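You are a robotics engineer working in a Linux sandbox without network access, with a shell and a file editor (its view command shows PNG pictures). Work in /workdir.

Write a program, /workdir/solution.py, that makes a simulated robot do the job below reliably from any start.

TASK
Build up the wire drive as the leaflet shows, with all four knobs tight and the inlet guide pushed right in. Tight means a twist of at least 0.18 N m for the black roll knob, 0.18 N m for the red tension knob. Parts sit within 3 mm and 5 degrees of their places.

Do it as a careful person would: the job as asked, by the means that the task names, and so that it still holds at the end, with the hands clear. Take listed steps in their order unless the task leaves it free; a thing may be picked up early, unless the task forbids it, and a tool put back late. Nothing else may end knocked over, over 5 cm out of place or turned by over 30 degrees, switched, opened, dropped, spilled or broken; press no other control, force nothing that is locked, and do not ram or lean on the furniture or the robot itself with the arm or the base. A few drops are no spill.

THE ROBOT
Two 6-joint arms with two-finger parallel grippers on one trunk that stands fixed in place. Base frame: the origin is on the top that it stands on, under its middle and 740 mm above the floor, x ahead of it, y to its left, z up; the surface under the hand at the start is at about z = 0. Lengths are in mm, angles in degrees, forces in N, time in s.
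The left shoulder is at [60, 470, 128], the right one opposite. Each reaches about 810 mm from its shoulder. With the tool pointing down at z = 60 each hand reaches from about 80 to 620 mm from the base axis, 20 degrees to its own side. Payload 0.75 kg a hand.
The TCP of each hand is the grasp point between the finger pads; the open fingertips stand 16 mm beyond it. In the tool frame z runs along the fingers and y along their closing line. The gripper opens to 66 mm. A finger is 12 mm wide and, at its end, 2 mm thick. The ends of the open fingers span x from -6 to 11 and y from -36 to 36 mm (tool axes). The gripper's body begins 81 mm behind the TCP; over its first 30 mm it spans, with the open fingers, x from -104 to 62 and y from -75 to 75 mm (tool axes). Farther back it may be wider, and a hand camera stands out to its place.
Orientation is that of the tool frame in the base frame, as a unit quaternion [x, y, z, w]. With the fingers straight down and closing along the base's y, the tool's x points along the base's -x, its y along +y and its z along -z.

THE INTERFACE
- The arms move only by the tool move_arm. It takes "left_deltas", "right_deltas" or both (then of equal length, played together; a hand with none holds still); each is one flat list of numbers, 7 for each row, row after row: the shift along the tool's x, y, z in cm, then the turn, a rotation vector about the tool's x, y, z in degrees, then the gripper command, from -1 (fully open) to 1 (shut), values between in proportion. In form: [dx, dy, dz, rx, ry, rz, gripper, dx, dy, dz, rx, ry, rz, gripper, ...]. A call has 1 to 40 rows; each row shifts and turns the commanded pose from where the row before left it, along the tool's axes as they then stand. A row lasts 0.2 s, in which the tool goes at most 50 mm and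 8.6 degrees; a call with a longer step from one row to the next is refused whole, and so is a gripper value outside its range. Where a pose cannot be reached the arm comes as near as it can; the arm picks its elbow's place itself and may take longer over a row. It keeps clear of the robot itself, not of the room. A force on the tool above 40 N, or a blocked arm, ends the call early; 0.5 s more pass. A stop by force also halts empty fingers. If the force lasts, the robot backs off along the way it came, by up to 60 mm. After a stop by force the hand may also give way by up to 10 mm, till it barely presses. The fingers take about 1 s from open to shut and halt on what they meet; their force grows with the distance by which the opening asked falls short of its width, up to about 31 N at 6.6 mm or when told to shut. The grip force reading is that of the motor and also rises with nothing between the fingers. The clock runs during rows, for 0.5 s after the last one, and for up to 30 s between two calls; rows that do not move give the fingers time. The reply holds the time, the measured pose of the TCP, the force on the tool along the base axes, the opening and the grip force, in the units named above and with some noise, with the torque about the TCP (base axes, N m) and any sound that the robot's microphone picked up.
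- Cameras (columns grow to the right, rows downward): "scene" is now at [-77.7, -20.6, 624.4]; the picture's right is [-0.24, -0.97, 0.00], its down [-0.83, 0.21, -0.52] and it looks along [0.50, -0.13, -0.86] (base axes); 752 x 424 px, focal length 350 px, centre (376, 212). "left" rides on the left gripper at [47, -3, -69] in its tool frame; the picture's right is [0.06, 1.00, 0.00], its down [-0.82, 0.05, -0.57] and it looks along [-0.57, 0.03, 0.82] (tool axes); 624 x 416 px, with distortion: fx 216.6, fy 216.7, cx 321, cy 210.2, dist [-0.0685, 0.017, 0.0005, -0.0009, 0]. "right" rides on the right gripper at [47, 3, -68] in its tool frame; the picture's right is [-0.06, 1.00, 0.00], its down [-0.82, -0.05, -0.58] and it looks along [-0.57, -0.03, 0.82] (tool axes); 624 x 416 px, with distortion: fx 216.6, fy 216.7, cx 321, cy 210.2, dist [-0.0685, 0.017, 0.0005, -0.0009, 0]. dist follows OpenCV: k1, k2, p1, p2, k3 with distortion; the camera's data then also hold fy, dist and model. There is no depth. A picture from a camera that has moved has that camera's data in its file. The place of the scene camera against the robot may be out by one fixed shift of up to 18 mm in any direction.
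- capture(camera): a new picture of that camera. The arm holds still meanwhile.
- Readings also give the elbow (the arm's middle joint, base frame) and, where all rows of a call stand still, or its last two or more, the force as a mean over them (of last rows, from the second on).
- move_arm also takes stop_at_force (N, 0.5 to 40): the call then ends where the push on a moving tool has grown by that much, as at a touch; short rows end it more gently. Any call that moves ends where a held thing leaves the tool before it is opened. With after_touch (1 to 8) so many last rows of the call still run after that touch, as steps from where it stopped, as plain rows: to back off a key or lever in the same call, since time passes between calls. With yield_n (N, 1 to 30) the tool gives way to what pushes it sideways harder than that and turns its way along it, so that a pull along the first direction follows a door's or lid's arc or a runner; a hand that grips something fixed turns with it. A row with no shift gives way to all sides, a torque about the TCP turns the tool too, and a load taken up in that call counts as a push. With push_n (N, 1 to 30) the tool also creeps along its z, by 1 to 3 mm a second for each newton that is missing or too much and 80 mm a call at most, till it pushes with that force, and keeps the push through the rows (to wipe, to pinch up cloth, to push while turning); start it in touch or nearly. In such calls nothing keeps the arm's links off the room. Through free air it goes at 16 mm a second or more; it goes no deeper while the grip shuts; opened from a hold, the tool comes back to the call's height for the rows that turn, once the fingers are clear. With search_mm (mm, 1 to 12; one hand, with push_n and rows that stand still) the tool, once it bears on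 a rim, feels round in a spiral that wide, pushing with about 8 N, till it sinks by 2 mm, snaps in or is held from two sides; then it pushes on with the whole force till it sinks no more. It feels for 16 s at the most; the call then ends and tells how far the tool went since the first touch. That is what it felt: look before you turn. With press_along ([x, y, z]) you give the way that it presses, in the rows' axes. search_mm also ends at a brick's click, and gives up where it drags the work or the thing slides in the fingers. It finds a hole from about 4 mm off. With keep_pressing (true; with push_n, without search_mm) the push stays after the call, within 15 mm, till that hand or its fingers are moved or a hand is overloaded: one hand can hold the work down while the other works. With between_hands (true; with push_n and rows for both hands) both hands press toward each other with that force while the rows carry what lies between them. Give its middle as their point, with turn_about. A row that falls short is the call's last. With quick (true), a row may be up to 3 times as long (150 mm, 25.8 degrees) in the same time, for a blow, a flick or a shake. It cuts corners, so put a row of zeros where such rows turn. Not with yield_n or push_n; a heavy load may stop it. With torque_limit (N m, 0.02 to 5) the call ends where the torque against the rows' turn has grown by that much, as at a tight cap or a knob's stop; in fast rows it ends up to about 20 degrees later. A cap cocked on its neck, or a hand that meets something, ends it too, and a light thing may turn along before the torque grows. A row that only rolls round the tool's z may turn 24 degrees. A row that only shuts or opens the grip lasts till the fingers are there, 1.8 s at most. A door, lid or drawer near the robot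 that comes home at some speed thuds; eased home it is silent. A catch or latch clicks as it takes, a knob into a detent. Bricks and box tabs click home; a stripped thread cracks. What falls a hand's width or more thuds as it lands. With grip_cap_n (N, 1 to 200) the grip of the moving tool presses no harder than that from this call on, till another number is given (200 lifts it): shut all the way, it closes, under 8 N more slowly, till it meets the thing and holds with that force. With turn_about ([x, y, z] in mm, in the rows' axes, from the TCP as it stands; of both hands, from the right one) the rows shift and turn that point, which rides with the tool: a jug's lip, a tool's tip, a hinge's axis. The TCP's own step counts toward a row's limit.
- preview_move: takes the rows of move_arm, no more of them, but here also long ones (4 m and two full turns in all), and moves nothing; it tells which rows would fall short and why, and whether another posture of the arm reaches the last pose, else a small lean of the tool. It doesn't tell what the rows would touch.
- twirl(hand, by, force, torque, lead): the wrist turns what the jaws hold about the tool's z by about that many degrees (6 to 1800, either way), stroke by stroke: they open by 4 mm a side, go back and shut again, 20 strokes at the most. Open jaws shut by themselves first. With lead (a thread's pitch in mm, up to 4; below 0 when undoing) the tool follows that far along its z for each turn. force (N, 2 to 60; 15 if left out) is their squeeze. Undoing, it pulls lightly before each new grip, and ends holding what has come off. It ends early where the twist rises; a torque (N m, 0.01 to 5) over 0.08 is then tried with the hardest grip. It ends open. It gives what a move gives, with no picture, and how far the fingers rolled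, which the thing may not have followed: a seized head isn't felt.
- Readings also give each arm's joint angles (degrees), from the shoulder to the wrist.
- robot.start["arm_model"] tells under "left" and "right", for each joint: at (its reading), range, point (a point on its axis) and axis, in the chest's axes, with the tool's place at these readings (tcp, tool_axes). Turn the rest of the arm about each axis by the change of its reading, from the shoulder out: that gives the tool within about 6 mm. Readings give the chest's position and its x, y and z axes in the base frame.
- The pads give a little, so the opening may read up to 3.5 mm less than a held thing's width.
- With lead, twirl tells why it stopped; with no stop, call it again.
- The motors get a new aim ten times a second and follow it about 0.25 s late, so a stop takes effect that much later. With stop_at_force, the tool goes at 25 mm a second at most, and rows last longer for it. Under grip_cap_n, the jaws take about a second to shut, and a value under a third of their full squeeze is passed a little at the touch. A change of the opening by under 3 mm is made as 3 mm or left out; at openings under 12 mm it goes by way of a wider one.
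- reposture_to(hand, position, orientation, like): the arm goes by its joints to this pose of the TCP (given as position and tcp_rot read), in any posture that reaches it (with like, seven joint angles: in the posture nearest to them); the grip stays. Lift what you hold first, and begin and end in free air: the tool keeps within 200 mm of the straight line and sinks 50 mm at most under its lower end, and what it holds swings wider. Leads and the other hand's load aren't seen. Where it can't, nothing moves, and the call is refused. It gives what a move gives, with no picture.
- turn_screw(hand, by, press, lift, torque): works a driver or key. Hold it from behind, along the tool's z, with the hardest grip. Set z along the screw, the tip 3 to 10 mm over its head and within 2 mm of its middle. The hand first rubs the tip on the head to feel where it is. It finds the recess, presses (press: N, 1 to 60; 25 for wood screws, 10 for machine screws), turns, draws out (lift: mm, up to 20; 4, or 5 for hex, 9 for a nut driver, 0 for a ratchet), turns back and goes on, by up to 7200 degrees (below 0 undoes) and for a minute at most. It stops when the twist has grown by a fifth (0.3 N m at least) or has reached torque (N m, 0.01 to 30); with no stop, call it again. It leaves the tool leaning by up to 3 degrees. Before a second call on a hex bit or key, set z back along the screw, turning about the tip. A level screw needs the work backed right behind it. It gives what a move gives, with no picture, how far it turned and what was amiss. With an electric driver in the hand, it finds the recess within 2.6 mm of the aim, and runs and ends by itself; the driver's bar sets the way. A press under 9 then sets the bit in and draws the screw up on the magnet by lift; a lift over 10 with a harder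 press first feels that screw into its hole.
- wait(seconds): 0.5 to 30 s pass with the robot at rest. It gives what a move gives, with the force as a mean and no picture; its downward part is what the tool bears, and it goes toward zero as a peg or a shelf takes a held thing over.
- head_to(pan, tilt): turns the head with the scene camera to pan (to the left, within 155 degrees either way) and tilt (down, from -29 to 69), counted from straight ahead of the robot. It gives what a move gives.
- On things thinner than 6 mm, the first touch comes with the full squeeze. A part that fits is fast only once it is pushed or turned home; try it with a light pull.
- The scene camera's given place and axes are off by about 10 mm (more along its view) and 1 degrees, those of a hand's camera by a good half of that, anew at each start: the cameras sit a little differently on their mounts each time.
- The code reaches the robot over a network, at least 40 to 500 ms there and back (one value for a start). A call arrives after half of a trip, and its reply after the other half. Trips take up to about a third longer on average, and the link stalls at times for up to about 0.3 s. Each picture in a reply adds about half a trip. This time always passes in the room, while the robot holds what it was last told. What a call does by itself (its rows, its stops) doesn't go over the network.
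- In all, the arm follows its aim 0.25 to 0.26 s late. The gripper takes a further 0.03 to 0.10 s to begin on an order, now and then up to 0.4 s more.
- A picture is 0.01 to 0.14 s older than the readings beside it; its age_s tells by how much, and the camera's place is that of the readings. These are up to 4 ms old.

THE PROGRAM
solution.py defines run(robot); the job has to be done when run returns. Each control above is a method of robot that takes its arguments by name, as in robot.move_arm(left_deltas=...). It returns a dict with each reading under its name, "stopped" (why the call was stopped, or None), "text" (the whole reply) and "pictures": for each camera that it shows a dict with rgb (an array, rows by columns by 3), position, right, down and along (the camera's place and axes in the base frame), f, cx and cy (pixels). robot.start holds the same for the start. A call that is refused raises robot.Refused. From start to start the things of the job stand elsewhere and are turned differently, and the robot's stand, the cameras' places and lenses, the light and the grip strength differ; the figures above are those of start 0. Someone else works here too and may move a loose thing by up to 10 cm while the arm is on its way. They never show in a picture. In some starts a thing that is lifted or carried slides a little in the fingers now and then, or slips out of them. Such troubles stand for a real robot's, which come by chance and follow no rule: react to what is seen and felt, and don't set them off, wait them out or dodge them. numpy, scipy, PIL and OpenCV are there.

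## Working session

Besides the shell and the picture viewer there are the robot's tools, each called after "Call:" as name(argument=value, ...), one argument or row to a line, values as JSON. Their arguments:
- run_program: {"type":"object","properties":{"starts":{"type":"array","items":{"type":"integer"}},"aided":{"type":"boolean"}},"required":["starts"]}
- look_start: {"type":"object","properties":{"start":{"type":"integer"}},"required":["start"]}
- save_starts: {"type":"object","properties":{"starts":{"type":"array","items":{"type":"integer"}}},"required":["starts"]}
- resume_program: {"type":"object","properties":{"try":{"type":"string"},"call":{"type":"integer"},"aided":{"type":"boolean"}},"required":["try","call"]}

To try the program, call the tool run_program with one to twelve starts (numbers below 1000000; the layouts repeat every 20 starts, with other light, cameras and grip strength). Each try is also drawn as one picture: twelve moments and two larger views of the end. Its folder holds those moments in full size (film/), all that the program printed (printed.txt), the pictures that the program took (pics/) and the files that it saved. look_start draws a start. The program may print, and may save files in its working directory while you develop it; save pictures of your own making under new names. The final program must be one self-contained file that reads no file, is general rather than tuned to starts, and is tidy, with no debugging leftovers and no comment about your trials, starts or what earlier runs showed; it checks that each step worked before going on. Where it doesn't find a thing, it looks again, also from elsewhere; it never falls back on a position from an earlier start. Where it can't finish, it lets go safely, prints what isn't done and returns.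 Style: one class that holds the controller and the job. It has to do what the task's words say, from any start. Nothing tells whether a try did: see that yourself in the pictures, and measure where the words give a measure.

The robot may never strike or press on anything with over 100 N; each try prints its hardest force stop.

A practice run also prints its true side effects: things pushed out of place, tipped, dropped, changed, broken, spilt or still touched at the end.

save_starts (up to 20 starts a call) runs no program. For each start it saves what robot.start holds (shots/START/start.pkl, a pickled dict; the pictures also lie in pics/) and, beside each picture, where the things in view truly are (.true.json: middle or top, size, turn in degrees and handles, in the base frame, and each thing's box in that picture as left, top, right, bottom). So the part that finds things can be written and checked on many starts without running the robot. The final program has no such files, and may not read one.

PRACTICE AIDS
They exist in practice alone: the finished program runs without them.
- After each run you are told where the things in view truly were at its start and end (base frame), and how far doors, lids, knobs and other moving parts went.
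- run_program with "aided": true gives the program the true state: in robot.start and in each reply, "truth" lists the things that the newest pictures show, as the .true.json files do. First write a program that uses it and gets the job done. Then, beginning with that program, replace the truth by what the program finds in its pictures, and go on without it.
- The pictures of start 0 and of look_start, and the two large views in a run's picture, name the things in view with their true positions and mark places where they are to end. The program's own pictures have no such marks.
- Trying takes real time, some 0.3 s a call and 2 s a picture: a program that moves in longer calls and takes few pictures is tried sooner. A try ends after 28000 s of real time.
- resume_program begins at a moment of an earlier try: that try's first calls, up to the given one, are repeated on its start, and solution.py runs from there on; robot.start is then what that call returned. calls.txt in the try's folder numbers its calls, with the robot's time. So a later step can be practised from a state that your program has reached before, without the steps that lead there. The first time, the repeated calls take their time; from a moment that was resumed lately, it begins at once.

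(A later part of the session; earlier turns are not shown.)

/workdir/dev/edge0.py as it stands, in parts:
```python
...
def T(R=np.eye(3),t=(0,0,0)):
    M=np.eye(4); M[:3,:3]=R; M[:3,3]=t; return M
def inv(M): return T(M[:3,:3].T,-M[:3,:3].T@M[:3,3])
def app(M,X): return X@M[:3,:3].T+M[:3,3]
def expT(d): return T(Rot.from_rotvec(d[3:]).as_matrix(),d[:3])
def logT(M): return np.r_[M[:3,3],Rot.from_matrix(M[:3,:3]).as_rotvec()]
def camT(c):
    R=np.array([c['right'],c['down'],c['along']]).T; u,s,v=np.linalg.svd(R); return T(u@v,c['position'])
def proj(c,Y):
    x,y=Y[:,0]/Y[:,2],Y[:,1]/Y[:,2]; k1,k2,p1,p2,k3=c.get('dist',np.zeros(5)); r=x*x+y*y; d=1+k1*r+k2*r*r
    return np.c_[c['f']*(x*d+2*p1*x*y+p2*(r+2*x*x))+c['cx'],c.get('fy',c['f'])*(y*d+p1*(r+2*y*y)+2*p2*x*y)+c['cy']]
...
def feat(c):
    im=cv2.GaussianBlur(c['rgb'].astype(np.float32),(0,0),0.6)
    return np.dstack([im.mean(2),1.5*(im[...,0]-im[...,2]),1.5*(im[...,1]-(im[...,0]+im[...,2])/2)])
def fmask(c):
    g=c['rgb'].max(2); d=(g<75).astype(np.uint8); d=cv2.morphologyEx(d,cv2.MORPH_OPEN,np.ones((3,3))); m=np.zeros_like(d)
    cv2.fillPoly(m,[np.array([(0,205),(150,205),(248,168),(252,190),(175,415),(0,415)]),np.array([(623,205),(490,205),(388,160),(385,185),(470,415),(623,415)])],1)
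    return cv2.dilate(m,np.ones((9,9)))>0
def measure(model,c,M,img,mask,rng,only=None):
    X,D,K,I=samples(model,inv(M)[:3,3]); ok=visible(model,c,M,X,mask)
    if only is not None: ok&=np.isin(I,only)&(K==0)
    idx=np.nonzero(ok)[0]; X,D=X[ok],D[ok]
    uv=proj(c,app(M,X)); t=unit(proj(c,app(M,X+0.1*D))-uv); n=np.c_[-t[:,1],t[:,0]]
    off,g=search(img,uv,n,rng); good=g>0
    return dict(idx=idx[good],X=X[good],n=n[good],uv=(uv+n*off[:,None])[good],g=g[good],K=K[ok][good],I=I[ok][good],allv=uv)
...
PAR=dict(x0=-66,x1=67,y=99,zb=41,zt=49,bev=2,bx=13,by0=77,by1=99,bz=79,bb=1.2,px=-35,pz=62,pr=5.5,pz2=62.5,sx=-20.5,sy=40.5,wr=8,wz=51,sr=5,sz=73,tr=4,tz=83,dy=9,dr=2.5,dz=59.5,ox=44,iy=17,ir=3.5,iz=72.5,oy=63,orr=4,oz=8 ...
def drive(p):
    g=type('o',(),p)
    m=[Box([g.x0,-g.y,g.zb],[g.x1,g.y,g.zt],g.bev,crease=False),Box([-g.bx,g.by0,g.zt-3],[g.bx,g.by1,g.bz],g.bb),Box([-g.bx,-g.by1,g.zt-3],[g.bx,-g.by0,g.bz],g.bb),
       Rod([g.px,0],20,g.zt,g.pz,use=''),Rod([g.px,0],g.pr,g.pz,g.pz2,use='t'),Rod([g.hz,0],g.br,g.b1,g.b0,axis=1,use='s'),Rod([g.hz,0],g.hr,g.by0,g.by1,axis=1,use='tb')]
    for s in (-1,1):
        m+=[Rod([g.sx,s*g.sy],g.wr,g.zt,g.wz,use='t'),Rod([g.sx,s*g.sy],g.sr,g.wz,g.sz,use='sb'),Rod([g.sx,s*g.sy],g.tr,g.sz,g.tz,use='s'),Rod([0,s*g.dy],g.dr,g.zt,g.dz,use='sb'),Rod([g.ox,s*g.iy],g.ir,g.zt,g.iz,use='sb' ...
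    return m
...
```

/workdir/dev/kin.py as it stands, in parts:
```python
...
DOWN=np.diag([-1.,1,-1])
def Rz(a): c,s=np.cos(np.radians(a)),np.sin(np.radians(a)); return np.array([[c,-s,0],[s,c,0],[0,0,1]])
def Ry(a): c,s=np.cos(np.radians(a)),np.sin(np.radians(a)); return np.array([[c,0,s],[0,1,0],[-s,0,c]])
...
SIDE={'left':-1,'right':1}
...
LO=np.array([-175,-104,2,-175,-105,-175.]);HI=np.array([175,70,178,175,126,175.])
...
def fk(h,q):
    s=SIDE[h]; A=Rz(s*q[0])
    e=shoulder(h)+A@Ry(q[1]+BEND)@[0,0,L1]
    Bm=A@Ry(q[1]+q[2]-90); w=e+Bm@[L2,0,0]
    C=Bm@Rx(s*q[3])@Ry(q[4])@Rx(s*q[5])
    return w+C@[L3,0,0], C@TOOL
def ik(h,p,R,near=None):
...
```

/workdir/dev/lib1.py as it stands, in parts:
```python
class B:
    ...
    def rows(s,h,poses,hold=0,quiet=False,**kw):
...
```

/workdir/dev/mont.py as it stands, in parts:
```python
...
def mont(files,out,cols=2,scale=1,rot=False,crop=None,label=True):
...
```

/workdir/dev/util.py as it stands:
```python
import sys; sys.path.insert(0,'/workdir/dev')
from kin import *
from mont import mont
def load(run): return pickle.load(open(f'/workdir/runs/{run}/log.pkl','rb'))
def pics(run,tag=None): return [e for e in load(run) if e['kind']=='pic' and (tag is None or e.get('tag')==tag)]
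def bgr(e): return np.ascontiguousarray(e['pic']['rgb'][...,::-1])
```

```bash
cd /workdir/dev; cat >> edge0.py <<'EOF'
EOF
sed -i "s/^PAR=.*/PAR=dict(x0=-65,x1=70,y=100,zb=39,zt=49,bev=2.7,bx=13,by0=76,by1=98,bz=80,bb=0.8,px=-35,pz=62,pr=6,pz2=63,sx=-20.5,sy=40,wr=8.9,wz=51,sr=4.9,sz=73,tr=4,tz=83,dy=9,dr=2.4,dz=59.5,ox=44,iy=17,ir=3.9,iz=72.5,oy=63,orr=3.9,oz=80,hz=68,hr=4.1,br=3.9,b0=-69,b1=-125)/" edge0.py
cat > scene0.py <<'EOF'
from edge0 import *
def rectify(c,z,x0=0,x1=640,y0=-520,y1=520,res=2.0):
    xs,ys=np.arange(x1,x0,-res),np.arange(y1,y0,-res); X,Y=np.meshgrid(xs,ys,indexing='ij')
    uv=proj(c,app(inv(camT(c)),np.c_[X.ravel(),Y.ravel(),np.full(X.size,z)])).reshape(*X.shape,2).astype(np.float32)
    return cv2.remap(c['rgb'],uv[...,0],uv[...,1],cv2.INTER_LINEAR),xs,ys
def find_drive(c):
    im,xs,ys=rectify(c,49,100,560,-400,400); f=im.astype(np.float32); s=f.sum(2)+1
    warm=(f[...,0]-f[...,2])/s
    grey=((warm<0.035)&(warm>-0.12)&(s>130)).astype(np.float32); best=(-1,)
    for yaw in range(-30,31,2):
        t=np.zeros((150,150),np.float32)
        for g,v in ((16,-0.5),(0,1)):
            p=np.array([[-65-g,-100-g],[70+g,-100-g],[70+g,100+g],[-65-g,100+g]])@Rz(yaw)[:2,:2].T
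            cv2.fillPoly(t,[np.round(75-p[:,::-1]/2).astype(np.int32)],v)
        r=cv2.matchTemplate(grey,t,cv2.TM_CCORR)/(t>0).sum(); _,m,_,(j,i)=cv2.minMaxLoc(r)
        if m>best[0]: best=(m,xs[i+75],ys[j+75],yaw)
    return best
if __name__=='__main__':
    out=[]
    for s in range(20):
        d=pickle.load(open(f'../shots/{s}/start.pkl','rb')); c=d['pictures']['scene']; b=find_drive(c)
        tr=json.load(open(f'../shots/{s}/pics/000_scene.true.json'))['things']; lf=[t for t in tr if 'leaf' in t['name']]
        W=T(Rz(b[3]),[b[1],b[2],0]); 
        print(s,np.array(b),'reach L %.0f R %.0f'%(np.hypot(b[1]-60,b[2]-470),np.hypot(b[1]-60,b[2]+470)),(app(inv(W),np.array(lf[0]['centre'])),lf[0]['yaw']) if lf else '')
        im,xs,ys=rectify(c,10,0,640,-520,520,2.6)
        for t in tr: cv2.circle(im,(int((520-t['centre'][1])/2.6),int((640-t['centre'][0])/2.6)),9,(255,0,255),1)
        out.append(np.ascontiguousarray(im[...,::-1]))
    mont(out,'../v/a.png',cols=4)
EOF
python3 scene0.py
```

```text
0 [   0.84  294.   -104.     -4.  ] reach L 620 R 434 (array([309.78,  -0.39, 133.  ]), -89.0)
1 [  0.93 334.    12.     0.  ] reach L 534 R 554 (array([270.,  -9., 133.]), -88.0)
2 [   0.81  354.   -102.      2.  ] reach L 643 R 471 (array([271.08,  -2.46, 133.  ]), -96.0)
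3 [  0.94 306.   -86.     2.  ] reach L 608 R 456 (array([298.89,  77.62, 133.  ]), -89.0)
4 [   0.93  364.   -106.     -2.  ] reach L 651 R 474 (array([273.47, -37.48, 133.  ]), -97.0)
5 [  0.9 322.  -12.    2. ] reach L 549 R 528 (array([320.79, -40.22, 133.  ]), -96.0)
6 [  0.08 250.   -30.    -2.  ] reach L 535 R 479 (array([286.28,  -3.01, 133.  ]), -91.0)
7 [  0.86 368.   -98.     2.  ] reach L 646 R 483 (array([293.72,  72.79, 133.  ]), -90.0)
8 [  0.72 338.    10.     2.  ] reach L 537 R 555 (array([311.09, -88.91, 133.  ]), -87.0)
9 [  0.76 342.    62.     2.  ] reach L 496 R 602 (array([312.94, -35.94, 133.  ]), -87.0)
10 [  0.88 302.    52.     2.  ] reach L 483 R 575 (array([297.42,  92.68, 133.  ]), -85.0)
11 [  0.88 348.   -14.     2.  ] reach L 563 R 539 (array([278.21,   1.29, 133.  ]), -92.0)
12 [  0.87 384.    20.     2.  ] reach L 555 R 587 (array([269.53, -75.45, 133.  ]), -90.0)
13 [  0.91 292.   -62.     2.  ] reach L 580 R 469 (array([262.17,  28.87, 133.  ]), -90.0)
14 [  0.93 364.    -6.     2.  ] reach L 565 R 555 (array([254.17, -56.91, 133.  ]), -92.0)
15 [  0.87 342.    -4.     2.  ] reach L 552 R 545 (array([ 285.47, -106.03,  133.  ]), -86.0)
16 [  0.92 344.    -4.    -2.  ] reach L 553 R 546 (array([253.56, -40.18, 133.  ]), -99.0)
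17 [   0.13  332.   -112.     -4.  ] reach L 642 R 450 (array([318.59,  74.4 , 133.  ]), -91.0)
18 [  0.92 348.   -98.    -2.  ] reach L 637 R 470 
19 [   0.93  280.   -108.     -2.  ] reach L 618 R 424 (array([324.3, -31.7, 133. ]), -89.0)
```

View /workdir/v/a.png

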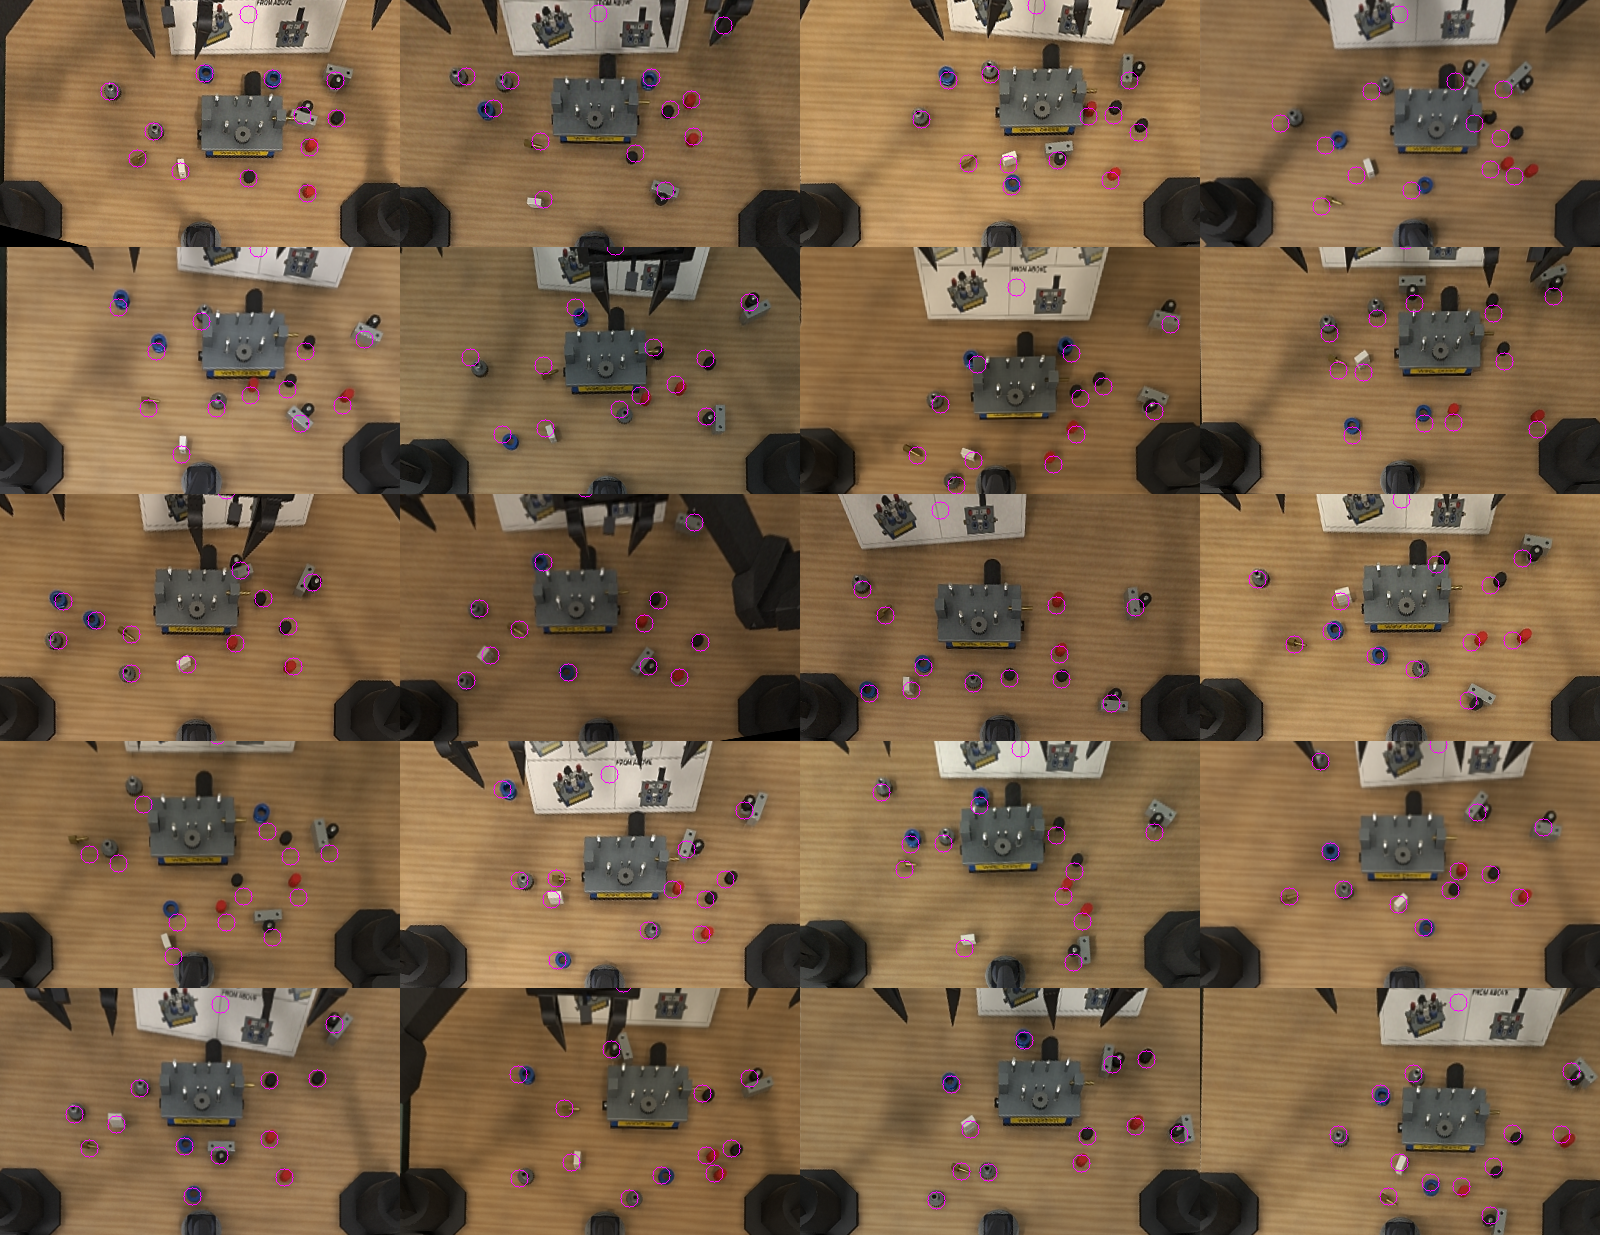

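```bash
cd /workdir/dev; python3 - <<'EOF'
from edge0 import *
for h in SIDE:
    P=[e for e in pics('006_start0') if e['h']==h]
    X=[];D=[]
    for e in P:
        r=e['r']; Tt=T(Rot.from_quat(r[h+'_tcp_rot']).as_matrix(),r[h+'_position']); X.append(logT(inv(Tt)@camT(e['pic'])))
        p,R=fk(h,np.delete(r[h+'_joint angles'],2)); D.append(np.r_[p-Tt[:3,3],np.degrees(Rot.from_matrix(R@Tt[:3,:3].T).as_rotvec())])
    X=np.array(X); print(h,X.mean(0).round(4).tolist(),X.std(0).round(4).tolist()); print(np.array(D).mean(0),np.array(D).std(0))
    print(X[::3,:3].T)
EOF
```

```text
left [47.4425, -2.9576, -67.7845, -0.4902, -0.4606, 1.4589] [0.2976, 0.2512, 0.197, 0.0012, 0.0009, 0.0006]
[ 0.18 -0.3  -0.03  0.04  0.01 -0.04] [0.26 0.2  0.23 0.06 0.07 0.07]
[[ 47.27  47.93  47.52  46.93  47.55]
 [ -2.73  -3.15  -2.47  -2.92  -3.11]
 [-67.46 -67.56 -67.53 -68.12 -68.06]]
right [46.9136, 2.3737, -68.2978, -0.4698, -0.4972, 1.5737] [0.5666, 0.479, 0.2564, 0.0011, 0.0008, 0.0007]
[ 0.23  0.27 -0.18 -0.01  0.03  0.06] [0.28 0.24 0.34 0.07 0.07 0.06]
[[ 46.01  46.78  47.17  47.58  47.72  47.5   46.3   46.01  47.38  46.9   47.08  46.3   46.18  47.23]
 [  2.29   2.07   1.88   2.26   2.3    3.37   3.37   2.36   2.1    2.04   2.17   2.6    3.07   2.02]
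 [-68.53 -67.87 -68.28 -68.65 -68.85 -68.3  -68.46 -68.33 -68.27 -68.31 -68.36 -67.88 -68.46 -68.66]]
```

```bash
cd /workdir/dev; python3 - <<'EOF'
from edge0 import *
h='right'
for run in ('006_start0',):
  P=[e for e in pics(run) if e['h']==h]
  Xm=None; rows=[]
  for e in P:
    r=e['r']; Tt=T(Rot.from_quat(r[h+'_tcp_rot']).as_matrix(),r[h+'_position']); C=camT(e['pic']); rows.append((Tt,C,np.delete(r[h+'_joint angles'],2),r[h+'_wrist_force']))
  Xm=expT(np.mean([logT(inv(a)@b) for a,b,_,_ in rows],0))
  for Tt,C,q,F in rows[:24]:
    T2=C@inv(Xm); print(q,T2[:3,3]-Tt[:3,3],ik(h,T2[:3,3],T2[:3,:3])-q,F)
EOF
```

```text
[ 49.1  39.3  41.1  18.6 114.4  54.6] [ 0.81 -0.12 -0.15] [-0.04  0.02 -0.18 -0.11  0.05 -0.04] [-7.3, -8.2, -3.1]
[58.8 24.2 69.4  2.6 89.4 58.4] [ 0.48 -0.13 -0.15] [-0.02 -0.08  0.18 -0.04 -0.13  0.02] [4.7, 8.5, 1.8]
[ 67.7  16.8  83.3 -11.4  76.9  69.5] [ 0.45  0.06 -0.06] [-0.04 -0.04  0.12 -0.04 -0.13  0.04] [2.9, 8.2, 1.3]
[ 76.6  14.2  93.1 -27.3  70.1  85.3] [ 0.32 -0.22 -0.29] [-0.07 -0.12  0.2  -0.12 -0.14  0.07] [1.6, 5.5, -0.4]
[ 76.6  14.2  93.1 -27.4  70.1  85.3] [ 0.33 -0.2  -0.28] [-0.08 -0.14  0.23 -0.03 -0.16  0.06] [1.3, 6.9, 0.7]
[55.3 16.7 83.8  5.3 76.  24.8] [ 0.35 -0.07 -0.22] [-0.06 -0.09  0.07 -0.05 -0.04  0.03] [-3.1, -4.9, -1.6]
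[ 60.5  -4.6 118.1  -4.5  39.4  26.3] [ 0.13 -0.54 -0.22] [-0.06 -0.16  0.17 -0.03 -0.19 -0.01] [2.4, 5.0, -0.9]
[ 38.8  -5.8 125.4  44.2  40.5 -56.3] [ 0.28 -0.59 -0.09] [-0.12 -0.08  0.23  0.17  0.02 -0.18] [3.9, 2.9, -0.1]
[ 23.5   3.2 121.5  57.8  59.7 -94.3] [ 0.3  -0.64 -0.16] [-0.18 -0.    0.08  0.08  0.09 -0.18] [-3.0, -1.3, 0.9]
[ 33.4   7.  105.9  37.7  63.8 -69. ] [ 0.09 -0.76 -0.11] [-0.13 -0.17  0.2   0.08 -0.09 -0.18] [-4.1, -3.0, -1.5]
[ 42.5  15.4  88.6  21.8  74.7 -51. ] [ 0.14 -0.79 -0.19] [-0.11 -0.17  0.22  0.05 -0.1  -0.09] [-4.2, -3.5, -2.4]
[ 50.7  30.8  60.4   7.9  99.2 -38.9] [ 0.44 -0.47 -0.08] [-0.07 -0.2   0.23 -0.01 -0.18  0.  ] [-5.4, -7.3, -0.9]
[ 45.8  30.1  67.5  15.5  91.  -74.1] [ 0.55 -0.74  0.34] [-0.13 -0.22  0.21  0.05 -0.06 -0.11] [7.8, 7.0, 0.4]
[ 30.   26.4  82.2  38.1  85.4 -94.2] [ 0.54 -0.83  0.02] [-0.15 -0.08  0.18 -0.   -0.05 -0.06] [6.9, 4.0, -0.4]
[  39.5   40.2   50.6   24.6  104.5 -106.1] [ 0.43 -1.29 -0.39] [-0.11 -0.23  0.34  0.03 -0.08 -0.12] [-7.7, -5.9, -2.2]
[  45.9   47.5   32.7   15.4  113.3 -129.4] [ 0.57 -0.98 -0.24] [-0.13 -0.35  0.63  0.02 -0.29 -0.14] [-8.7, -7.7, -2.6]
[  57.4   24.9   68.7   -4.5   84.8 -122.4] [ 0.8  -0.83 -0.16] [-0.17 -0.18  0.31  0.08 -0.17 -0.12] [5.3, 7.9, 1.0]
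[57.7 31.5 58.3  3.7 96.9 87.1] [ 0.53  0.1  -0.41] [-0.08  0.01 -0.05 -0.01  0.04  0.02] [-2.2, -4.0, -0.4]
[ 52.2  33.8  55.1  12.6  97.8 113.3] [ 1.15 -0.06 -0.12] [-0.11  0.1  -0.11  0.03  0.1  -0.01] [-2.9, -2.7, -0.8]
[ 48.   26.6  69.9  17.9  84.  137.1] [ 1.05 -0.53 -0.06] [-0.1  -0.   -0.11  0.02  0.13 -0.07] [6.7, 6.0, 1.5]
[ 51.8  54.2  21.9  10.5 125.2  13.5] [ 0.46 -0.15 -0.18] [ 0.   -0.2   0.24 -0.1  -0.15 -0.11] [-6.8, -9.4, -3.1]
[ 34.7   6.4 117.1  11.5  67.4  46.9] [ 0.72 -0.43 -0.21] [-0.08 -0.    0.02 -0.    0.02 -0.04] [0.9, 1.3, 1.9]
[ 47.8  -1.8 127.2 -13.1  53.1  78.8] [ 0.48  0.16 -0.22] [-0.05  0.05  0.03 -0.04 -0.07  0.03] [17.1, 1.4, -1.7]
[ 38.1 -15.  144.9  12.8  29.5 -13. ] [ 0.38 -0.08 -0.2 ] [-0.02 -0.09  0.15  0.08 -0.12 -0.13] [3.5, 3.9, -1.0]
```

```bash
cd /workdir/dev; cat > lib2.py <<'EOF'
MOUNT={'left':expT(np.array([47.3,-2.9,-67.8,-0.490,-0.461,1.459])),'right':expT(np.array([46.95,2.5,-68.2,-0.469,-0.4975,1.574]))}
def FK(h,q): p,R=fk(h,q); return T(R,p)
def IK(h,M): return ik(h,M[:3,3],M[:3,:3])
def okq(q,m=3): return q is not None and (q>LO+m).all() and (q<HI-m).all()
def rect(c,C,z,x0,x1,y0,y1,res=2.0,mask=None):
    xs,ys=np.arange(x1,x0,-res),np.arange(y1,y0,-res); X,Y=np.meshgrid(xs,ys,indexing='ij')
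    Pc=app(inv(C),np.c_[X.ravel(),Y.ravel(),np.full(X.size,z)]); ok=(Pc[:,2]>20)&(np.abs(Pc[:,0])<1.8*Pc[:,2])&(np.abs(Pc[:,1])<1.3*Pc[:,2])
    uv=np.where(ok[:,None],proj(c,Pc),-9).reshape(*X.shape,2).astype(np.float32)
    val=np.ones(c['rgb'].shape[:2],np.uint8) if mask is None else (~mask).astype(np.uint8)
    return cv2.remap(c['rgb'],uv[...,0],uv[...,1],cv2.INTER_LINEAR),cv2.remap(val,uv[...,0],uv[...,1],cv2.INTER_NEAREST)>0,xs,ys
def find_drive(c,C,mask=None,box=(60,620,-400,400)):
    im,val,xs,ys=rect(c,C,49,*box,mask=mask); f=np.log(im.astype(np.float32)+4); u=f[...,0]-f[...,2]; lum=f.mean(2)
    wood=val&(u>0.3); u0=np.median(u[wood]); l0=np.median(lum[wood])
    grey=np.where(val,np.where((u<u0-0.42)&(u>u0-1.0)&(lum>l0-0.9)&(lum<l0+0.3),1,np.where(u>u0-0.3,-1,0)),0).astype(np.float32); best=(-9,)
    for yaw in range(-20,21,2):
        t=np.zeros((130,130),np.float32)
        for g,v in ((20,-1),(0,1)):
            p=np.array([[-65-g,-100-g],[70+g,-100-g],[70+g,100+g],[-65-g,100+g]])@Rz(yaw)[:2,:2].T
            cv2.fillPoly(t,[np.round(65-p[:,::-1]/2).astype(np.int32)],v)
        r=cv2.matchTemplate(grey,t,cv2.TM_CCORR)/np.abs(t).sum(); _,m,_,(j,i)=cv2.minMaxLoc(r)
        if m>best[0]: best=(m,xs[i+65],ys[j+65],yaw)
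    return best
def fitp(model,c,M0,S,mask=None,stages=((25,[0]),(12,[0]),(6,None),(3,None),(2,None),(2,None)),start=None,edges=None):
    """fit with prior covariance S (object-frame twist); returns pose, data information"""
    img=feat(c); chroma=np.ascontiguousarray(img[...,1]); M=(M0 if start is None else start).copy(); Pr=np.linalg.inv(S)
    for rng,only in stages:
        m=measure(model,c,M,chroma if only else img,mask,rng,only)
        for it in range(5):
            r=((proj(c,app(M,m['X']))-m['uv'])*m['n']).sum(1); J=np.zeros((len(r),6))
            for k in range(6):
                d=np.zeros(6); d[k]=1e-4; J[:,k]=(((proj(c,app(M@expT(d),m['X']))-m['uv'])*m['n']).sum(1)-r)/1e-4
            s=max(0.6,rng*0.5/(it+1)); w=np.minimum(m['g']/12,1)/(1+(r/s)**2)**2*np.where(m['K']==0,1,0.5)/(s*1.5)**2
            H=J.T@(J*w[:,None]); e=logT(inv(M0)@M); g=J.T@(w*r)
            d=-np.linalg.solve(H+Pr,g+Pr@e); M=M@expT(d)
    m['r']=r; m['H']=H; m['g']=g+H@d
    return M,m
class C:
    def __init__(s,robot):
        s.r=robot; s.last=robot.start; s.cmd={}; s.g={}; s.log=[]
        for h in SIDE: s.cmd[h]=s.read(h); s.g[h]=-1
        s.x=np.zeros(28); sd=[30,30,1,4]+[1.5,1.5,1.5,2,3,2, 4,4,4,.7,.7,.7]*2; s.P=np.diag(np.square(sd)).astype(float)
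        s.edge={h:np.array([[-.12,.35,.1,-.1,-.05,-.2],[.12,1.2,.7,.1,.3,.2]]) for h in SIDE}
        s.model=drive(PAR)
    def part(s,h,x=None):
        x=s.x if x is None else x; o=4 if h=='left' else 16
        return x[o:o+6],MOUNT[h]@expT(np.r_[x[o+6:o+9],np.radians(x[o+9:o+12])])
    def W(s,x=None):
        x=s.x if x is None else x; return T(Rz(x[3]),x[:3])
    def read(s,h): return T(Rot.from_quat(s.last[h+'_tcp_rot']).as_matrix(),s.last[h+'_position'])
    def q(s,h): return IK(h,s.read(h))
    def tool(s,h,x=None): return FK(h,s.q(h)+s.part(h,x)[0])
    def cam(s,h,x=None): return s.tool(h,x)@s.part(h,x)[1]
    def rec(s,kind,h,**kw):
        s.log.append(dict(kind=kind,h=h,cmd=s.cmd.get(h),x=s.x.copy(),r={k:v for k,v in s.last.items() if k not in('pictures','text','arm_model')},**kw))
    def save(s): pickle.dump(s.log,open('log.pkl','wb')); print('END'+' '*3000)
    def resync(s,h): s.cmd[h]=FK(h,s.q(h)-s.edge[h].mean(0))
    def rows(s,h,poses,hold=0,**kw):
        A=s.cmd[h]; rows=[]
        for Bm in poses:
            d=logT(inv(A)@Bm); rows.append([*d[:3]/10,*np.degrees(d[3:]),s.g[h]]); A=Bm
        rows+=[[0]*6+[s.g[h]]]*hold; bad=False
        for i in range(0,len(rows),40):
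            s.last=s.r.move_arm(**{h+'_deltas':[float(x) for r in rows[i:i+40] for x in r]},**kw)
            why=[k+str(v) for k,v in s.last.items() if 'out of reach' in k]
            if why or s.last['stopped']: print('  !!',why,s.last['stopped']); bad=True; break
        s.cmd[h]=A
        if bad: s.resync(h)
        s.rec('move',h)
        return not bad
    def path(s,h,q1,joint=False,step=30,ang=7):
        A=s.cmd[h]; q0=IK(h,A); Bm=FK(h,q1); d=logT(inv(A)@Bm)
        for n in range(1,300):
            P=[FK(h,q0+(q1-q0)*i/n) if joint else A@expT(d*i/n) for i in range(n+1)]
            D=np.array([logT(inv(a)@b) for a,b in zip(P,P[1:])])
            if np.linalg.norm(D[:,:3],axis=1).max()<step and np.degrees(np.linalg.norm(D[:,3:],axis=1)).max()<ang: return P[1:]
    def go(s,h,M,joint=False,step=30,ang=7,hold=1,g=None,**kw):
        if g is not None: s.g[h]=g
        q=IK(h,M)
        if not okq(q,1): print('unreachable',h,M[:3,3],q); return False
        q=q-s.part(h)[0]; q0=s.q(h); e0=q0-IK(h,s.cmd[h]); d=q-q0; E=s.edge[h]
        e=np.where(np.abs(d)<0.04,e0,np.where(d>0,np.minimum(E[0],e0),np.maximum(E[1],e0)))
        ok=s.rows(h,s.path(h,q-e,joint,step,ang),hold,**kw)
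        if ok and s.learn:
            q1=s.q(h); e1=q1-IK(h,s.cmd[h]); m=q1-q0
            for j in range(6):
                if abs(m[j])>0.25 and abs(m[j])<8 and m[j]*d[j]>0: k=int(m[j]<0); E[k,j]+=0.4*(e1[j]-E[k,j])
        return ok
    learn=True
    def err(s,h,M):
        A=s.tool(h); return np.r_[A[:3,3]-M[:3,3],np.degrees(Rot.from_matrix(A[:3,:3]@M[:3,:3].T).as_rotvec())]
    def settle(s,h,M,tol=0.5,n=5,**kw):
        for k in range(n):
            if not s.go(h,M,**kw): return False
            e=s.err(h,M); kw.pop('joint',None)
            if np.hypot(*e[:2])<tol and abs(e[2])<3*tol: break
        print('   settle',k+1,e); return True
    def cap(s,h,**kw):
        r=s.r.capture(camera=h); pic=r['pictures'][h]
        s.rec('pic',h,pic=pic,truth=r.get('truth'),C=s.cam(h) if h!='scene' else camT(pic),tool=s.tool(h) if h!='scene' else None,**kw); return pic
    def viewpose(s,h,target,az,el,dist,off=14):
        d=Rz(az)@np.array([np.cos(np.radians(el)),0,-np.sin(np.radians(el))]); R=Rz(az)@Ry(el-55-off)@DOWN
        return T(R,np.array(target)-d*dist-R@[47,0,-69.])
    def can(s,h,M):
        q=IK(h,M)
        if not okq(q,4) or q[2]<25: return False
        A=s.cmd[h]; rows=[]
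        for Bm in s.path(h,q,True,150,25):
            d=logT(inv(A)@Bm); rows+=[*d[:3]/10,*np.degrees(d[3:]),s.g[h]]; A=Bm
        return 'every row is in reach' in s.r.preview_move(**{h+'_deltas':[float(x) for x in rows]})
    def see_drive(s,h,tag='drive',mask=None,extra=()):
        c=s.cap(h,tag=tag); mk=fmask(c) if mask is None else mask
        f=lambda x:inv(s.cam(h,x))@s.W(x); M0=f(s.x)
        J=np.array([logT(inv(M0)@f(s.x+d))/0.01 for d in np.eye(28)*0.01]).T
        Q=np.diag(np.square([.3,.3,.4]+[np.radians(.1)]*3)); S=J@s.P@J.T+Q; sd=np.sqrt(np.diag(S)); start=None
        stages=((6,None),(3,None),(2,None),(2,None))
        if sd[:3].max()>2.5:
            b=find_drive(c,s.cam(h),mk); start=inv(s.cam(h))@T(Rz(b[3]),[b[1],b[2],0]); stages=((25,[0]),(15,[0]),(8,[0]))+stages
        elif sd[:3].max()>1: stages=((12,[0]),)+stages
        M,m=fitp(s.model+list(extra),c,M0,S,mk,stages,start); e=logT(inv(M0)@M); inl=(np.abs(m['r'])<0.7).mean()
        print(' see',h,'n',len(m['r']),'inl %.2f'%inl,'innov',e[:3],np.degrees(e[3:]),'sd',sd[:3],np.degrees(sd[3:]))
        s.log[-1].update(M=M,H=m['H'],inl=inl)
        if inl>0.55:
            Hi=np.linalg.inv(m['H']+1e-6*np.linalg.inv(S)); Mz=M@expT(-Hi@m['g']); x=s.x.copy()
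            for it in range(3):
                Mx=f(x); J=np.array([logT(inv(Mx)@f(x+d))/0.01 for d in np.eye(28)*0.01]).T
                K=s.P@J.T@np.linalg.inv(J@s.P@J.T+Q+Hi); x=s.x+K@(logT(inv(Mx)@Mz)+J@(x-s.x))
            s.x=x; s.P=s.P-K@J@s.P; s.P=(s.P+s.P.T)/2
        return M
    def park(s,h): s.go(h,T(DOWN,[250,-370*SIDE[h],240]),joint=True)
    def begin(s):
        for h in SIDE: s.park(h)
        s.last=s.r.head_to(pan=0,tilt=60); c=s.cap('scene',tag='scene'); b=find_drive(c,camT(c)); print('drive',b); s.x[:4]=b[1],b[2],0,b[3]
    def calib(s,h,views=((0,75,260),(45,60,220),(90,45,220),(90,70,190),(135,60,200),(180,75,200),(0,50,200),(-45,70,200),(60,30,230))):
        for az,el,d in views:
            for dd in (0,30,60,100):
                M=s.viewpose(h,s.W()[:3,3]+[0,0,55]+Rz(90*SIDE[h])@[-dd*0.7,0,0],az*SIDE[h],el,d+dd*0.4)
                if M[2,3]>125 and s.can(h,M):
                    s.go(h,M,joint=True,hold=2); s.see_drive(h); break
        print(h,'W',s.x[:4],'dq',s.part(h)[0],'X',s.x[(10 if h=='left' else 22):][:6])
EOF
cat > mk.sh <<'EOF'
#!/bin/bash
# usage: mk.sh experiment.py
cd /workdir/dev
( cat kin.py; sed -n '3,/^if __name__/p' edge0.py | sed '$d'; cat lib2.py; cat $1 ) > ../solution.py
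EOF
chmod +x mk.sh; cat > e1.py <<'EOF'
def run(robot):
    b=C(robot); b.begin()
    for h in ('right','left'):
        b.calib(h)
        b.go(h,T(Rz(90*SIDE[h])@DOWN,[200,-330*SIDE[h],200]),joint=True)
        for g in (-1,-0.6,-0.2,0.2,0.6,1):
            b.g[h]=g; b.rows(h,[],hold=6); b.cap(h,tag='finger')
        b.g[h]=-1; b.park(h)
    b.save()
EOF
./mk.sh e1.py
```

```text
(no output)
```

Call:
run_program(
  starts=[1,3,17,18],
)

```text
start 1: the program ran to its end; ended at 125 s after 86 calls; force stops 0; side effects: none; picture: runs/007_start1/film.png
truly, at the start (base frame, mm): centre guide middle [122.0, 147.0, 17.0], turned 84.0 degrees; inlet guide middle [271.0, 155.0, 8.0], turned 75.0 degrees; drive gear middle [430.0, 232.0, 12.0], turned 82.0 degrees; blue feed roll middle [438.0, -135.0, 7.0], turned 7.0 degrees; pressure arm middle [573.0, -322.0, 14.0], turned -5.0 degrees; drive gear middle [442.0, 347.0, 12.0], turned 94.0 degrees; blue feed roll middle [357.0, 276.0, 7.0], turned 7.0 degrees; pressure arm middle [145.0, -169.0, 14.0], turned -109.0 degrees; black roll knob middle [241.0, -92.0, 10.0], turned -90.0 degrees; red tension knob middle [284.0, -243.0, 14.0], turned -93.0 degrees; black roll knob middle [356.0, -183.0, 10.0], turned -116.0 degrees; red tension knob middle [382.0, -237.0, 14.0], turned -147.0 degrees; wire drive leaflet middle [604.0, 3.0, 133.0], turned -88.0 degrees
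truly, at the end (base frame, mm): centre guide middle [122.0, 147.0, 17.0], turned 84.0 degrees; inlet guide middle [271.0, 155.0, 8.0], turned 75.0 degrees; drive gear middle [430.0, 232.0, 12.0], turned 82.0 degrees; blue feed roll middle [438.0, -135.0, 7.0], turned 7.0 degrees; pressure arm middle [573.0, -322.0, 14.0], turned -5.0 degrees; drive gear middle [442.0, 347.0, 12.0], turned 94.0 degrees; blue feed roll middle [357.0, 276.0, 7.0], turned 7.0 degrees; pressure arm middle [145.0, -169.0, 14.0], turned -109.0 degrees; black roll knob middle [241.0, -92.0, 10.0], turned -90.0 degrees; red tension knob middle [284.0, -243.0, 14.0], turned -93.0 degrees; black roll knob middle [356.0, -183.0, 10.0], turned -116.0 degrees; red tension knob middle [382.0, -237.0, 14.0], turned -147.0 degrees

start 3: the program ran to its end; ended at 105 s after 84 calls; force stops 0; side effects: none; picture: runs/007_start3/film.png
truly, at the start (base frame, mm): centre guide middle [184.0, 113.0, 17.0], turned -159.0 degrees; inlet guide middle [103.0, 204.0, 8.0], turned 72.0 degrees; drive gear middle [402.0, 74.0, 12.0], turned -111.0 degrees; blue feed roll middle [146.0, -31.0, 7.0], turned 65.0 degrees; pressure arm middle [407.0, -269.0, 14.0], turned -45.0 degrees; drive gear middle [319.0, 311.0, 12.0], turned 41.0 degrees; blue feed roll middle [261.0, 194.0, 7.0], turned 164.0 degrees; pressure arm middle [429.0, -145.0, 14.0], turned 147.0 degrees; black roll knob middle [318.0, -194.0, 10.0], turned 70.0 degrees; red tension knob middle [199.0, -236.0, 14.0], turned 60.0 degrees; black roll knob middle [279.0, -262.0, 10.0], turned 41.0 degrees; red tension knob middle [181.0, -297.0, 14.0], turned -66.0 degrees; wire drive leaflet middle [602.0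, 2.0, 133.0], turned -89.0 degrees
truly, at the end (base frame, mm): centre guide middle [184.0, 113.0, 17.0], turned -159.0 degrees; inlet guide middle [103.0, 204.0, 8.0], turned 72.0 degrees; drive gear middle [402.0, 74.0, 12.0], turned -111.0 degrees; blue feed roll middle [146.0, -31.0, 7.0], turned 65.0 degrees; pressure arm middle [407.0, -269.0, 14.0], turned -45.0 degrees; drive gear middle [319.0, 311.0, 12.0], turned 41.0 degrees; blue feed roll middle [261.0, 194.0, 7.0], turned 164.0 degrees; pressure arm middle [429.0, -145.0, 14.0], turned 147.0 degrees; black roll knob middle [318.0, -194.0, 10.0], turned 70.0 degrees; red tension knob middle [199.0, -236.0, 14.0], turned 60.0 degrees; black roll knob middle [279.0, -262.0, 10.0], turned 41.0 degrees; red tension knob middle [181.0, -297.0, 14.0], turned -66.0 degrees

start 17: the program ran to its end; ended at 116 s after 71 calls; force stops 0; side effects: none; picture: runs/007_start17/film.png
truly, at the start (base frame, mm): centre guide middle [186.0, 73.0, 17.0], turned 177.0 degrees; inlet guide middle [326.0, 93.0, 8.0], turned 91.0 degrees; drive gear middle [92.0, -77.0, 12.0], turned -27.0 degrees; blue feed roll middle [152.0, -159.0, 7.0], turned 18.0 degrees; pressure arm middle [479.0, -30.0, 14.0], turned -163.0 degrees; drive gear middle [146.0, 210.0, 12.0], turned -149.0 degrees; blue feed roll middle [414.0, 212.0, 7.0], turned 132.0 degrees; pressure arm middle [404.0, -389.0, 14.0], turned 110.0 degrees; black roll knob middle [366.0, -266.0, 10.0], turned 62.0 degrees; red tension knob middle [204.0, -277.0, 14.0], turned 89.0 degrees; black roll knob middle [223.0, -341.0, 10.0], turned -84.0 degrees; red tension knob middle [157.0, -297.0, 14.0], turned -37.0 degrees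; wire drive leaflet middle [655.0, -60.0, 133.0], turned -91.0 degrees
truly, at the end (base frame, mm): centre guide middle [186.0, 73.0, 17.0], turned 177.0 degrees; inlet guide middle [326.0, 93.0, 8.0], turned 91.0 degrees; drive gear middle [92.0, -77.0, 12.0], turned -27.0 degrees; blue feed roll middle [152.0, -159.0, 7.0], turned 18.0 degrees; pressure arm middle [479.0, -30.0, 14.0], turned -163.0 degrees; drive gear middle [146.0, 210.0, 12.0], turned -149.0 degrees; blue feed roll middle [414.0, 212.0, 7.0], turned 132.0 degrees; pressure arm middle [404.0, -389.0, 14.0], turned 110.0 degrees; black roll knob middle [366.0, -266.0, 10.0], turned 62.0 degrees; red tension knob middle [204.0, -277.0, 14.0], turned 89.0 degrees; black roll knob middle [223.0, -341.0, 10.0], turned -84.0 degrees; red tension knob middle [157.0, -297.0, 14.0], turned -37.0 degrees

start 18: the program ran to its end; ended at 100 s after 71 calls; force stops 0; side effects: none; picture: runs/007_start18/film.png
truly, at the start (base frame, mm): centre guide middle [272.0, 76.0, 17.0], turned -56.0 degrees; inlet guide middle [163.0, 99.0, 8.0], turned 69.0 degrees; drive gear middle [88.0, 164.0, 12.0], turned -71.0 degrees; blue feed roll middle [503.0, -63.0, 7.0], turned 178.0 degrees; pressure arm middle [440.0, -293.0, 14.0], turned -8.0 degrees; drive gear middle [160.0, 30.0, 12.0], turned -178.0 degrees; blue feed roll middle [390.0, 127.0, 7.0], turned -93.0 degrees; pressure arm middle [260.0, -467.0, 14.0], turned -171.0 degrees; black roll knob middle [254.0, -228.0, 10.0], turned -74.0 degrees; red tension knob middle [183.0, -213.0, 14.0], turned 87.0 degrees; black roll knob middle [455.0, -382.0, 10.0], turned -89.0 degrees; red tension knob middle [281.0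, -353.0, 14.0], turned -9.0 degrees
truly, at the end (base frame, mm): centre guide middle [272.0, 76.0, 17.0], turned -56.0 degrees; inlet guide middle [163.0, 99.0, 8.0], turned 69.0 degrees; drive gear middle [88.0, 164.0, 12.0], turned -71.0 degrees; blue feed roll middle [503.0, -63.0, 7.0], turned 178.0 degrees; pressure arm middle [440.0, -293.0, 14.0], turned -8.0 degrees; drive gear middle [160.0, 30.0, 12.0], turned -178.0 degrees; blue feed roll middle [390.0, 127.0, 7.0], turned -93.0 degrees; pressure arm middle [260.0, -467.0, 14.0], turned -171.0 degrees; black roll knob middle [254.0, -228.0, 10.0], turned -74.0 degrees; red tension knob middle [183.0, -213.0, 14.0], turned 87.0 degrees; black roll knob middle [455.0, -382.0, 10.0], turned -89.0 degrees; red tension knob middle [281.0, -353.0, 14.0], turned -9.0 degrees
```

```bash
cd /workdir; ls runs; for r in runs/0{07,08,09,10}*; do echo $r; cat $r/printed.txt | cut -c1-200| sed 's/  */ /g; s/ sd .*//'; done
```

```text
002_start0
003_start0
004_start0
005_start1
006_start0
007_start1
007_start17
007_start18
007_start3
runs/007_start1
drive (0.8783544301986694, np.float64(338.0), np.float64(10.0), 0)
 see right n 530 inl 0.78 innov [ 0.85 4.24 17.76] [ 2.45 -2.08 -0.09]
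 see right n 550 inl 0.83 innov [ 1.19 -8.55 -1.72] [-0.44 -0.19 -0.3 ]
 see right n 608 inl 0.88 innov [4.27 2.55 1.69] [ 0.15 0.9 -0.4 ]
 see right n 475 inl 0.79 innov [-0.12 2.48 -0.67] [-0.03 0.3 -0.05]
 see right n 527 inl 0.87 innov [0.3 0.01 0.29] [-0.19 -0.04 0. ]
 see right n 549 inl 0.87 innov [-1.12 -0.19 -0.02] [-0.35 0.15 -0.03]
 see right n 470 inl 0.86 innov [-0.43 -0.5 -0.3 ] [-0.09 -0.09 -0.04]
 see right n 483 inl 0.78 innov [-0.17 0.8 0.24] [-0.19 -0.03 0.02]
 see right n 515 inl 0.47 innov [ 0.06 -1.31 0.18] [-0.08 -0.05 -0.14]
right W [337.87 -3.11 0.7 -1.41] dq [-0.79 -0.13 0.01 0.02 2.72 0.36] X [ 5.16 -2.2 16.45 0.47 0.19 0.34]
 see left n 521 inl 0.77 innov [ 7.28 11.8 7.34] [ 1.04 -1.89 1.88]
 see left n 516 inl 0.76 innov [ 0.82 5.66 -1.32] [ 0.33 -0.27 -0.31]
 see left n 543 inl 0.83 innov [ 0.21 0.15 -1.34] [ 0.11 0.57 -0.27]
 see left n 485 inl 0.75 innov [ 0.39 -1.02 0.31] [-0.05 0.08 0.03]
 see left n 532 inl 0.82 innov [0.91 0.15 0.22] [0.02 0.21 0.01]
 see left n 540 inl 0.85 innov [-0.75 -0.12 0.23] [0.12 0.21 0.04]
 see left n 467 inl 0.82 innov [-0.85 -0.76 0.47] [ 0.22 -0.02 0.08]
 see left n 542 inl 0.80 innov [-0.27 0.35 -0.1 ] [ 0.08 -0.01 -0.01]
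 see left n 514 inl 0.83 innov [-0.55 -0.27 -0.74] [ 0.25 -0.15 -0.03]
left W [338.12 -3.51 0.49 -1.14] dq [-0.52 0.14 0.16 2.62 -0.41 -0.94] X [-0.57 3.48 9.54 0.24 -0.16 0.23]
END 
runs/007_start17
drive (0.8466291427612305, np.float64(338.0), np.float64(-118.0), -2)
 see right n 556 inl 0.77 innov [-24.73 36.23 7.07] [4.05 3.56 6.18]
 see right n 547 inl 0.79 innov [ 1.28 -5.93 -0.85] [-0.65 -0.34 0.26]
 see right n 563 inl 0.86 innov [-2.53 -0.76 -0.01] [ 0.23 -0.31 -0.07]
 see right n 496 inl 0.83 innov [-0.06 0.02 -0.1 ] [ 0.02 0.11 -0.05]
 see right n 555 inl 0.88 innov [ 0.19 0.19 -0.22] [ 0.01 -0.22 -0.04]
 see right n 550 inl 0.86 innov [-0.58 0.96 0.14] [0.06 0.02 0.04]
 see right n 489 inl 0.84 innov [-0.06 0.15 0.47] [-0.06 0.07 0.01]
 see right n 543 inl 0.75 innov [-0.13 0. -0.2 ] [ 0.04 0.05 -0.02]
 see right n 550 inl 0.78 innov [-0.09 0.14 -0.55] [-0.12 -0.06 0.01]
right W [ 347.07 -109.89 -0.05 -0.64] dq [-0.15 0.5 -0.06 -3.99 0.56 3.68] X [ 0.17 2.02 4.54 -0.86 -0.79 0.12]
 see left n 513 inl 0.77 innov [-4.88 6.54 -2.91] [-0.58 -0.8 -1.21]
 see left n 532 inl 0.72 innov [ 0.27 -2.46 2.42] [-0.48 -0.01 -0.07]
 see left n 531 inl 0.84 innov [-4.04 -0.9 1.72] [-0.86 0.04 -0.21]
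 see left n 551 inl 0.88 innov [ 0.51 -3.23 1.29] [ 0.15 -0.14 0.07]
left W [335.01 -99.85 -0.35 0.96] dq [ 0.26 -0.69 0.81 0.15 0.83 2.68] X [-6.36 2.28 -0.13 0.08 0.44 0.01]
END 
runs/007_start18
drive (0.8795616030693054, np.float64(344.0), np.float64(-100.0), 0)
 see right n 567 inl 0.79 innov [-2.9 -4.78 2.59] [-0.47 0.93 -1.8 ]
 see right n 563 inl 0.78 innov [-4.44 3.73 0.33] [ 0.7 0.49 -0.11]
 see right n 598 inl 0.90 innov [-0.73 -0.61 0.02] [-0.09 0.37 0.03]
 see right n 574 inl 0.88 innov [-0.02 0.04 -0.3 ] [ 0.08 -0.02 0.03]
 see right n 552 inl 0.89 innov [ 0.49 -0.42 0.06] [-0.04 -0.11 -0.04]
 see right n 523 inl 0.89 innov [-0.39 0.14 -0.02] [0.06 0.09 0.08]
 see right n 480 inl 0.85 innov [-0.3 0.07 0.29] [-0.08 0.03 -0.01]
 see right n 561 inl 0.79 innov [-0.16 0.16 0.14] [-0.1 -0.03 0.07]
 see right n 555 inl 0.84 innov [0.58 0.32 0.29] [-0.03 -0.06 -0.07]
right W [ 345.8 -100.79 0.56 0.09] dq [ 0.28 0.15 -0.06 -1. -1.55 -1.78] X [-3.58 -2.63 -0.82 0.72 -0.11 -0.21]
 see left n 534 inl 0.78 innov [ 0.56 1.63 -1.75] [-0.42 -1.46 3.7 ]
 see left n 532 inl 0.72 innov [-2.26 2.11 -2.02] [ 0.21 0.69 -0.7 ]
 see left n 537 inl 0.83 innov [-1.43 -0.49 0.69] [-0.36 0.05 0.03]
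 see left n 553 inl 0.78 innov [ 0.54 -1.45 -0.19] [0.19 0.15 0.15]
left W [341.03 -97.04 0.34 0.8 ] dq [-0.75 -0.6 0.48 1.97 0.35 -3.07] X [2.17 2.66 1.52 0.39 0.28 0.51]
END 
runs/007_start3
drive (0.8634042143821716, np.float64(298.0), np.float64(-88.0), 0)
 see right n 559 inl 0.81 innov [ 3.9 29. -2.26] [-1.34 -1.48 1.14]
 see right n 561 inl 0.78 innov [1.1 1.06 0.65] [-1.08 -0.13 0.05]
 see right n 606 inl 0.88 innov [-0.77 0.39 -1. ] [-0.25 0.18 -0.06]
 see right n 550 inl 0.85 innov [ 0.05 -0.53 0.26] [-0.04 -0.23 -0.06]
 see right n 558 inl 0.90 innov [ 0.42 -0.18 0.08] [-0.01 -0.05 -0.08]
 see right n 541 inl 0.87 innov [-0.47 0.5 0.44] [-0.06 0.09 0.06]
 see right n 499 inl 0.82 innov [-0.53 0.19 0.57] [-0.08 0.08 0.02]
 see right n 553 inl 0.78 innov [-0.32 -0.02 0.01] [-0.15 0.05 0.02]
 see right n 543 inl 0.85 innov [0.26 0.47 0.14] [ 0.01 0.04 -0.01]
right W [296.91 -49.9 0.16 -0.59] dq [-1.4 0.17 -0.08 2.64 -0.71 0.4 ] X [-0.11 -2.65 -2.92 -0.58 0.08 0.13]
 see left n 551 inl 0.82 innov [22.88 12.64 0.48] [ 3.1 -6.16 0.75]
 see left n 535 inl 0.70 innov [ 0.18 -2.28 -0.66] [-0.12 0.61 -0.08]
 see left n 563 inl 0.82 innov [ 1.53 -2.17 0.98] [ 0.14 -0.08 0.01]
 see left n 527 inl 0.80 innov [ 0.33 -1.67 0.58] [ 0.18 0.04 -0.24]
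 see left n 509 inl 0.83 innov [-1.72 -0.83 -0.21] [0.4 0.29 0.13]
 see left n 525 inl 0.81 innov [-1.78 0.7 -0.53] [ 0.16 0.03 -0.09]
 see left n 445 inl 0.41 innov [ 0.01 0.23 -0.18] [ 0.06 -0.06 0.22]
left W [298.69 -51.46 0.83 -0.43] dq [-2.51 -0.34 -0.79 6.29 0.21 -1.97] X [-2.55 -0.26 2.72 0.65 -0.92 -0.04]
END 
runs/008*
runs/009*
runs/010*cat: 'runs/008*/printed.txt': No such file or directory
cat: 'runs/009*/printed.txt': No such file or directory
cat: 'runs/010*/printed.txt': No such file or directory
```

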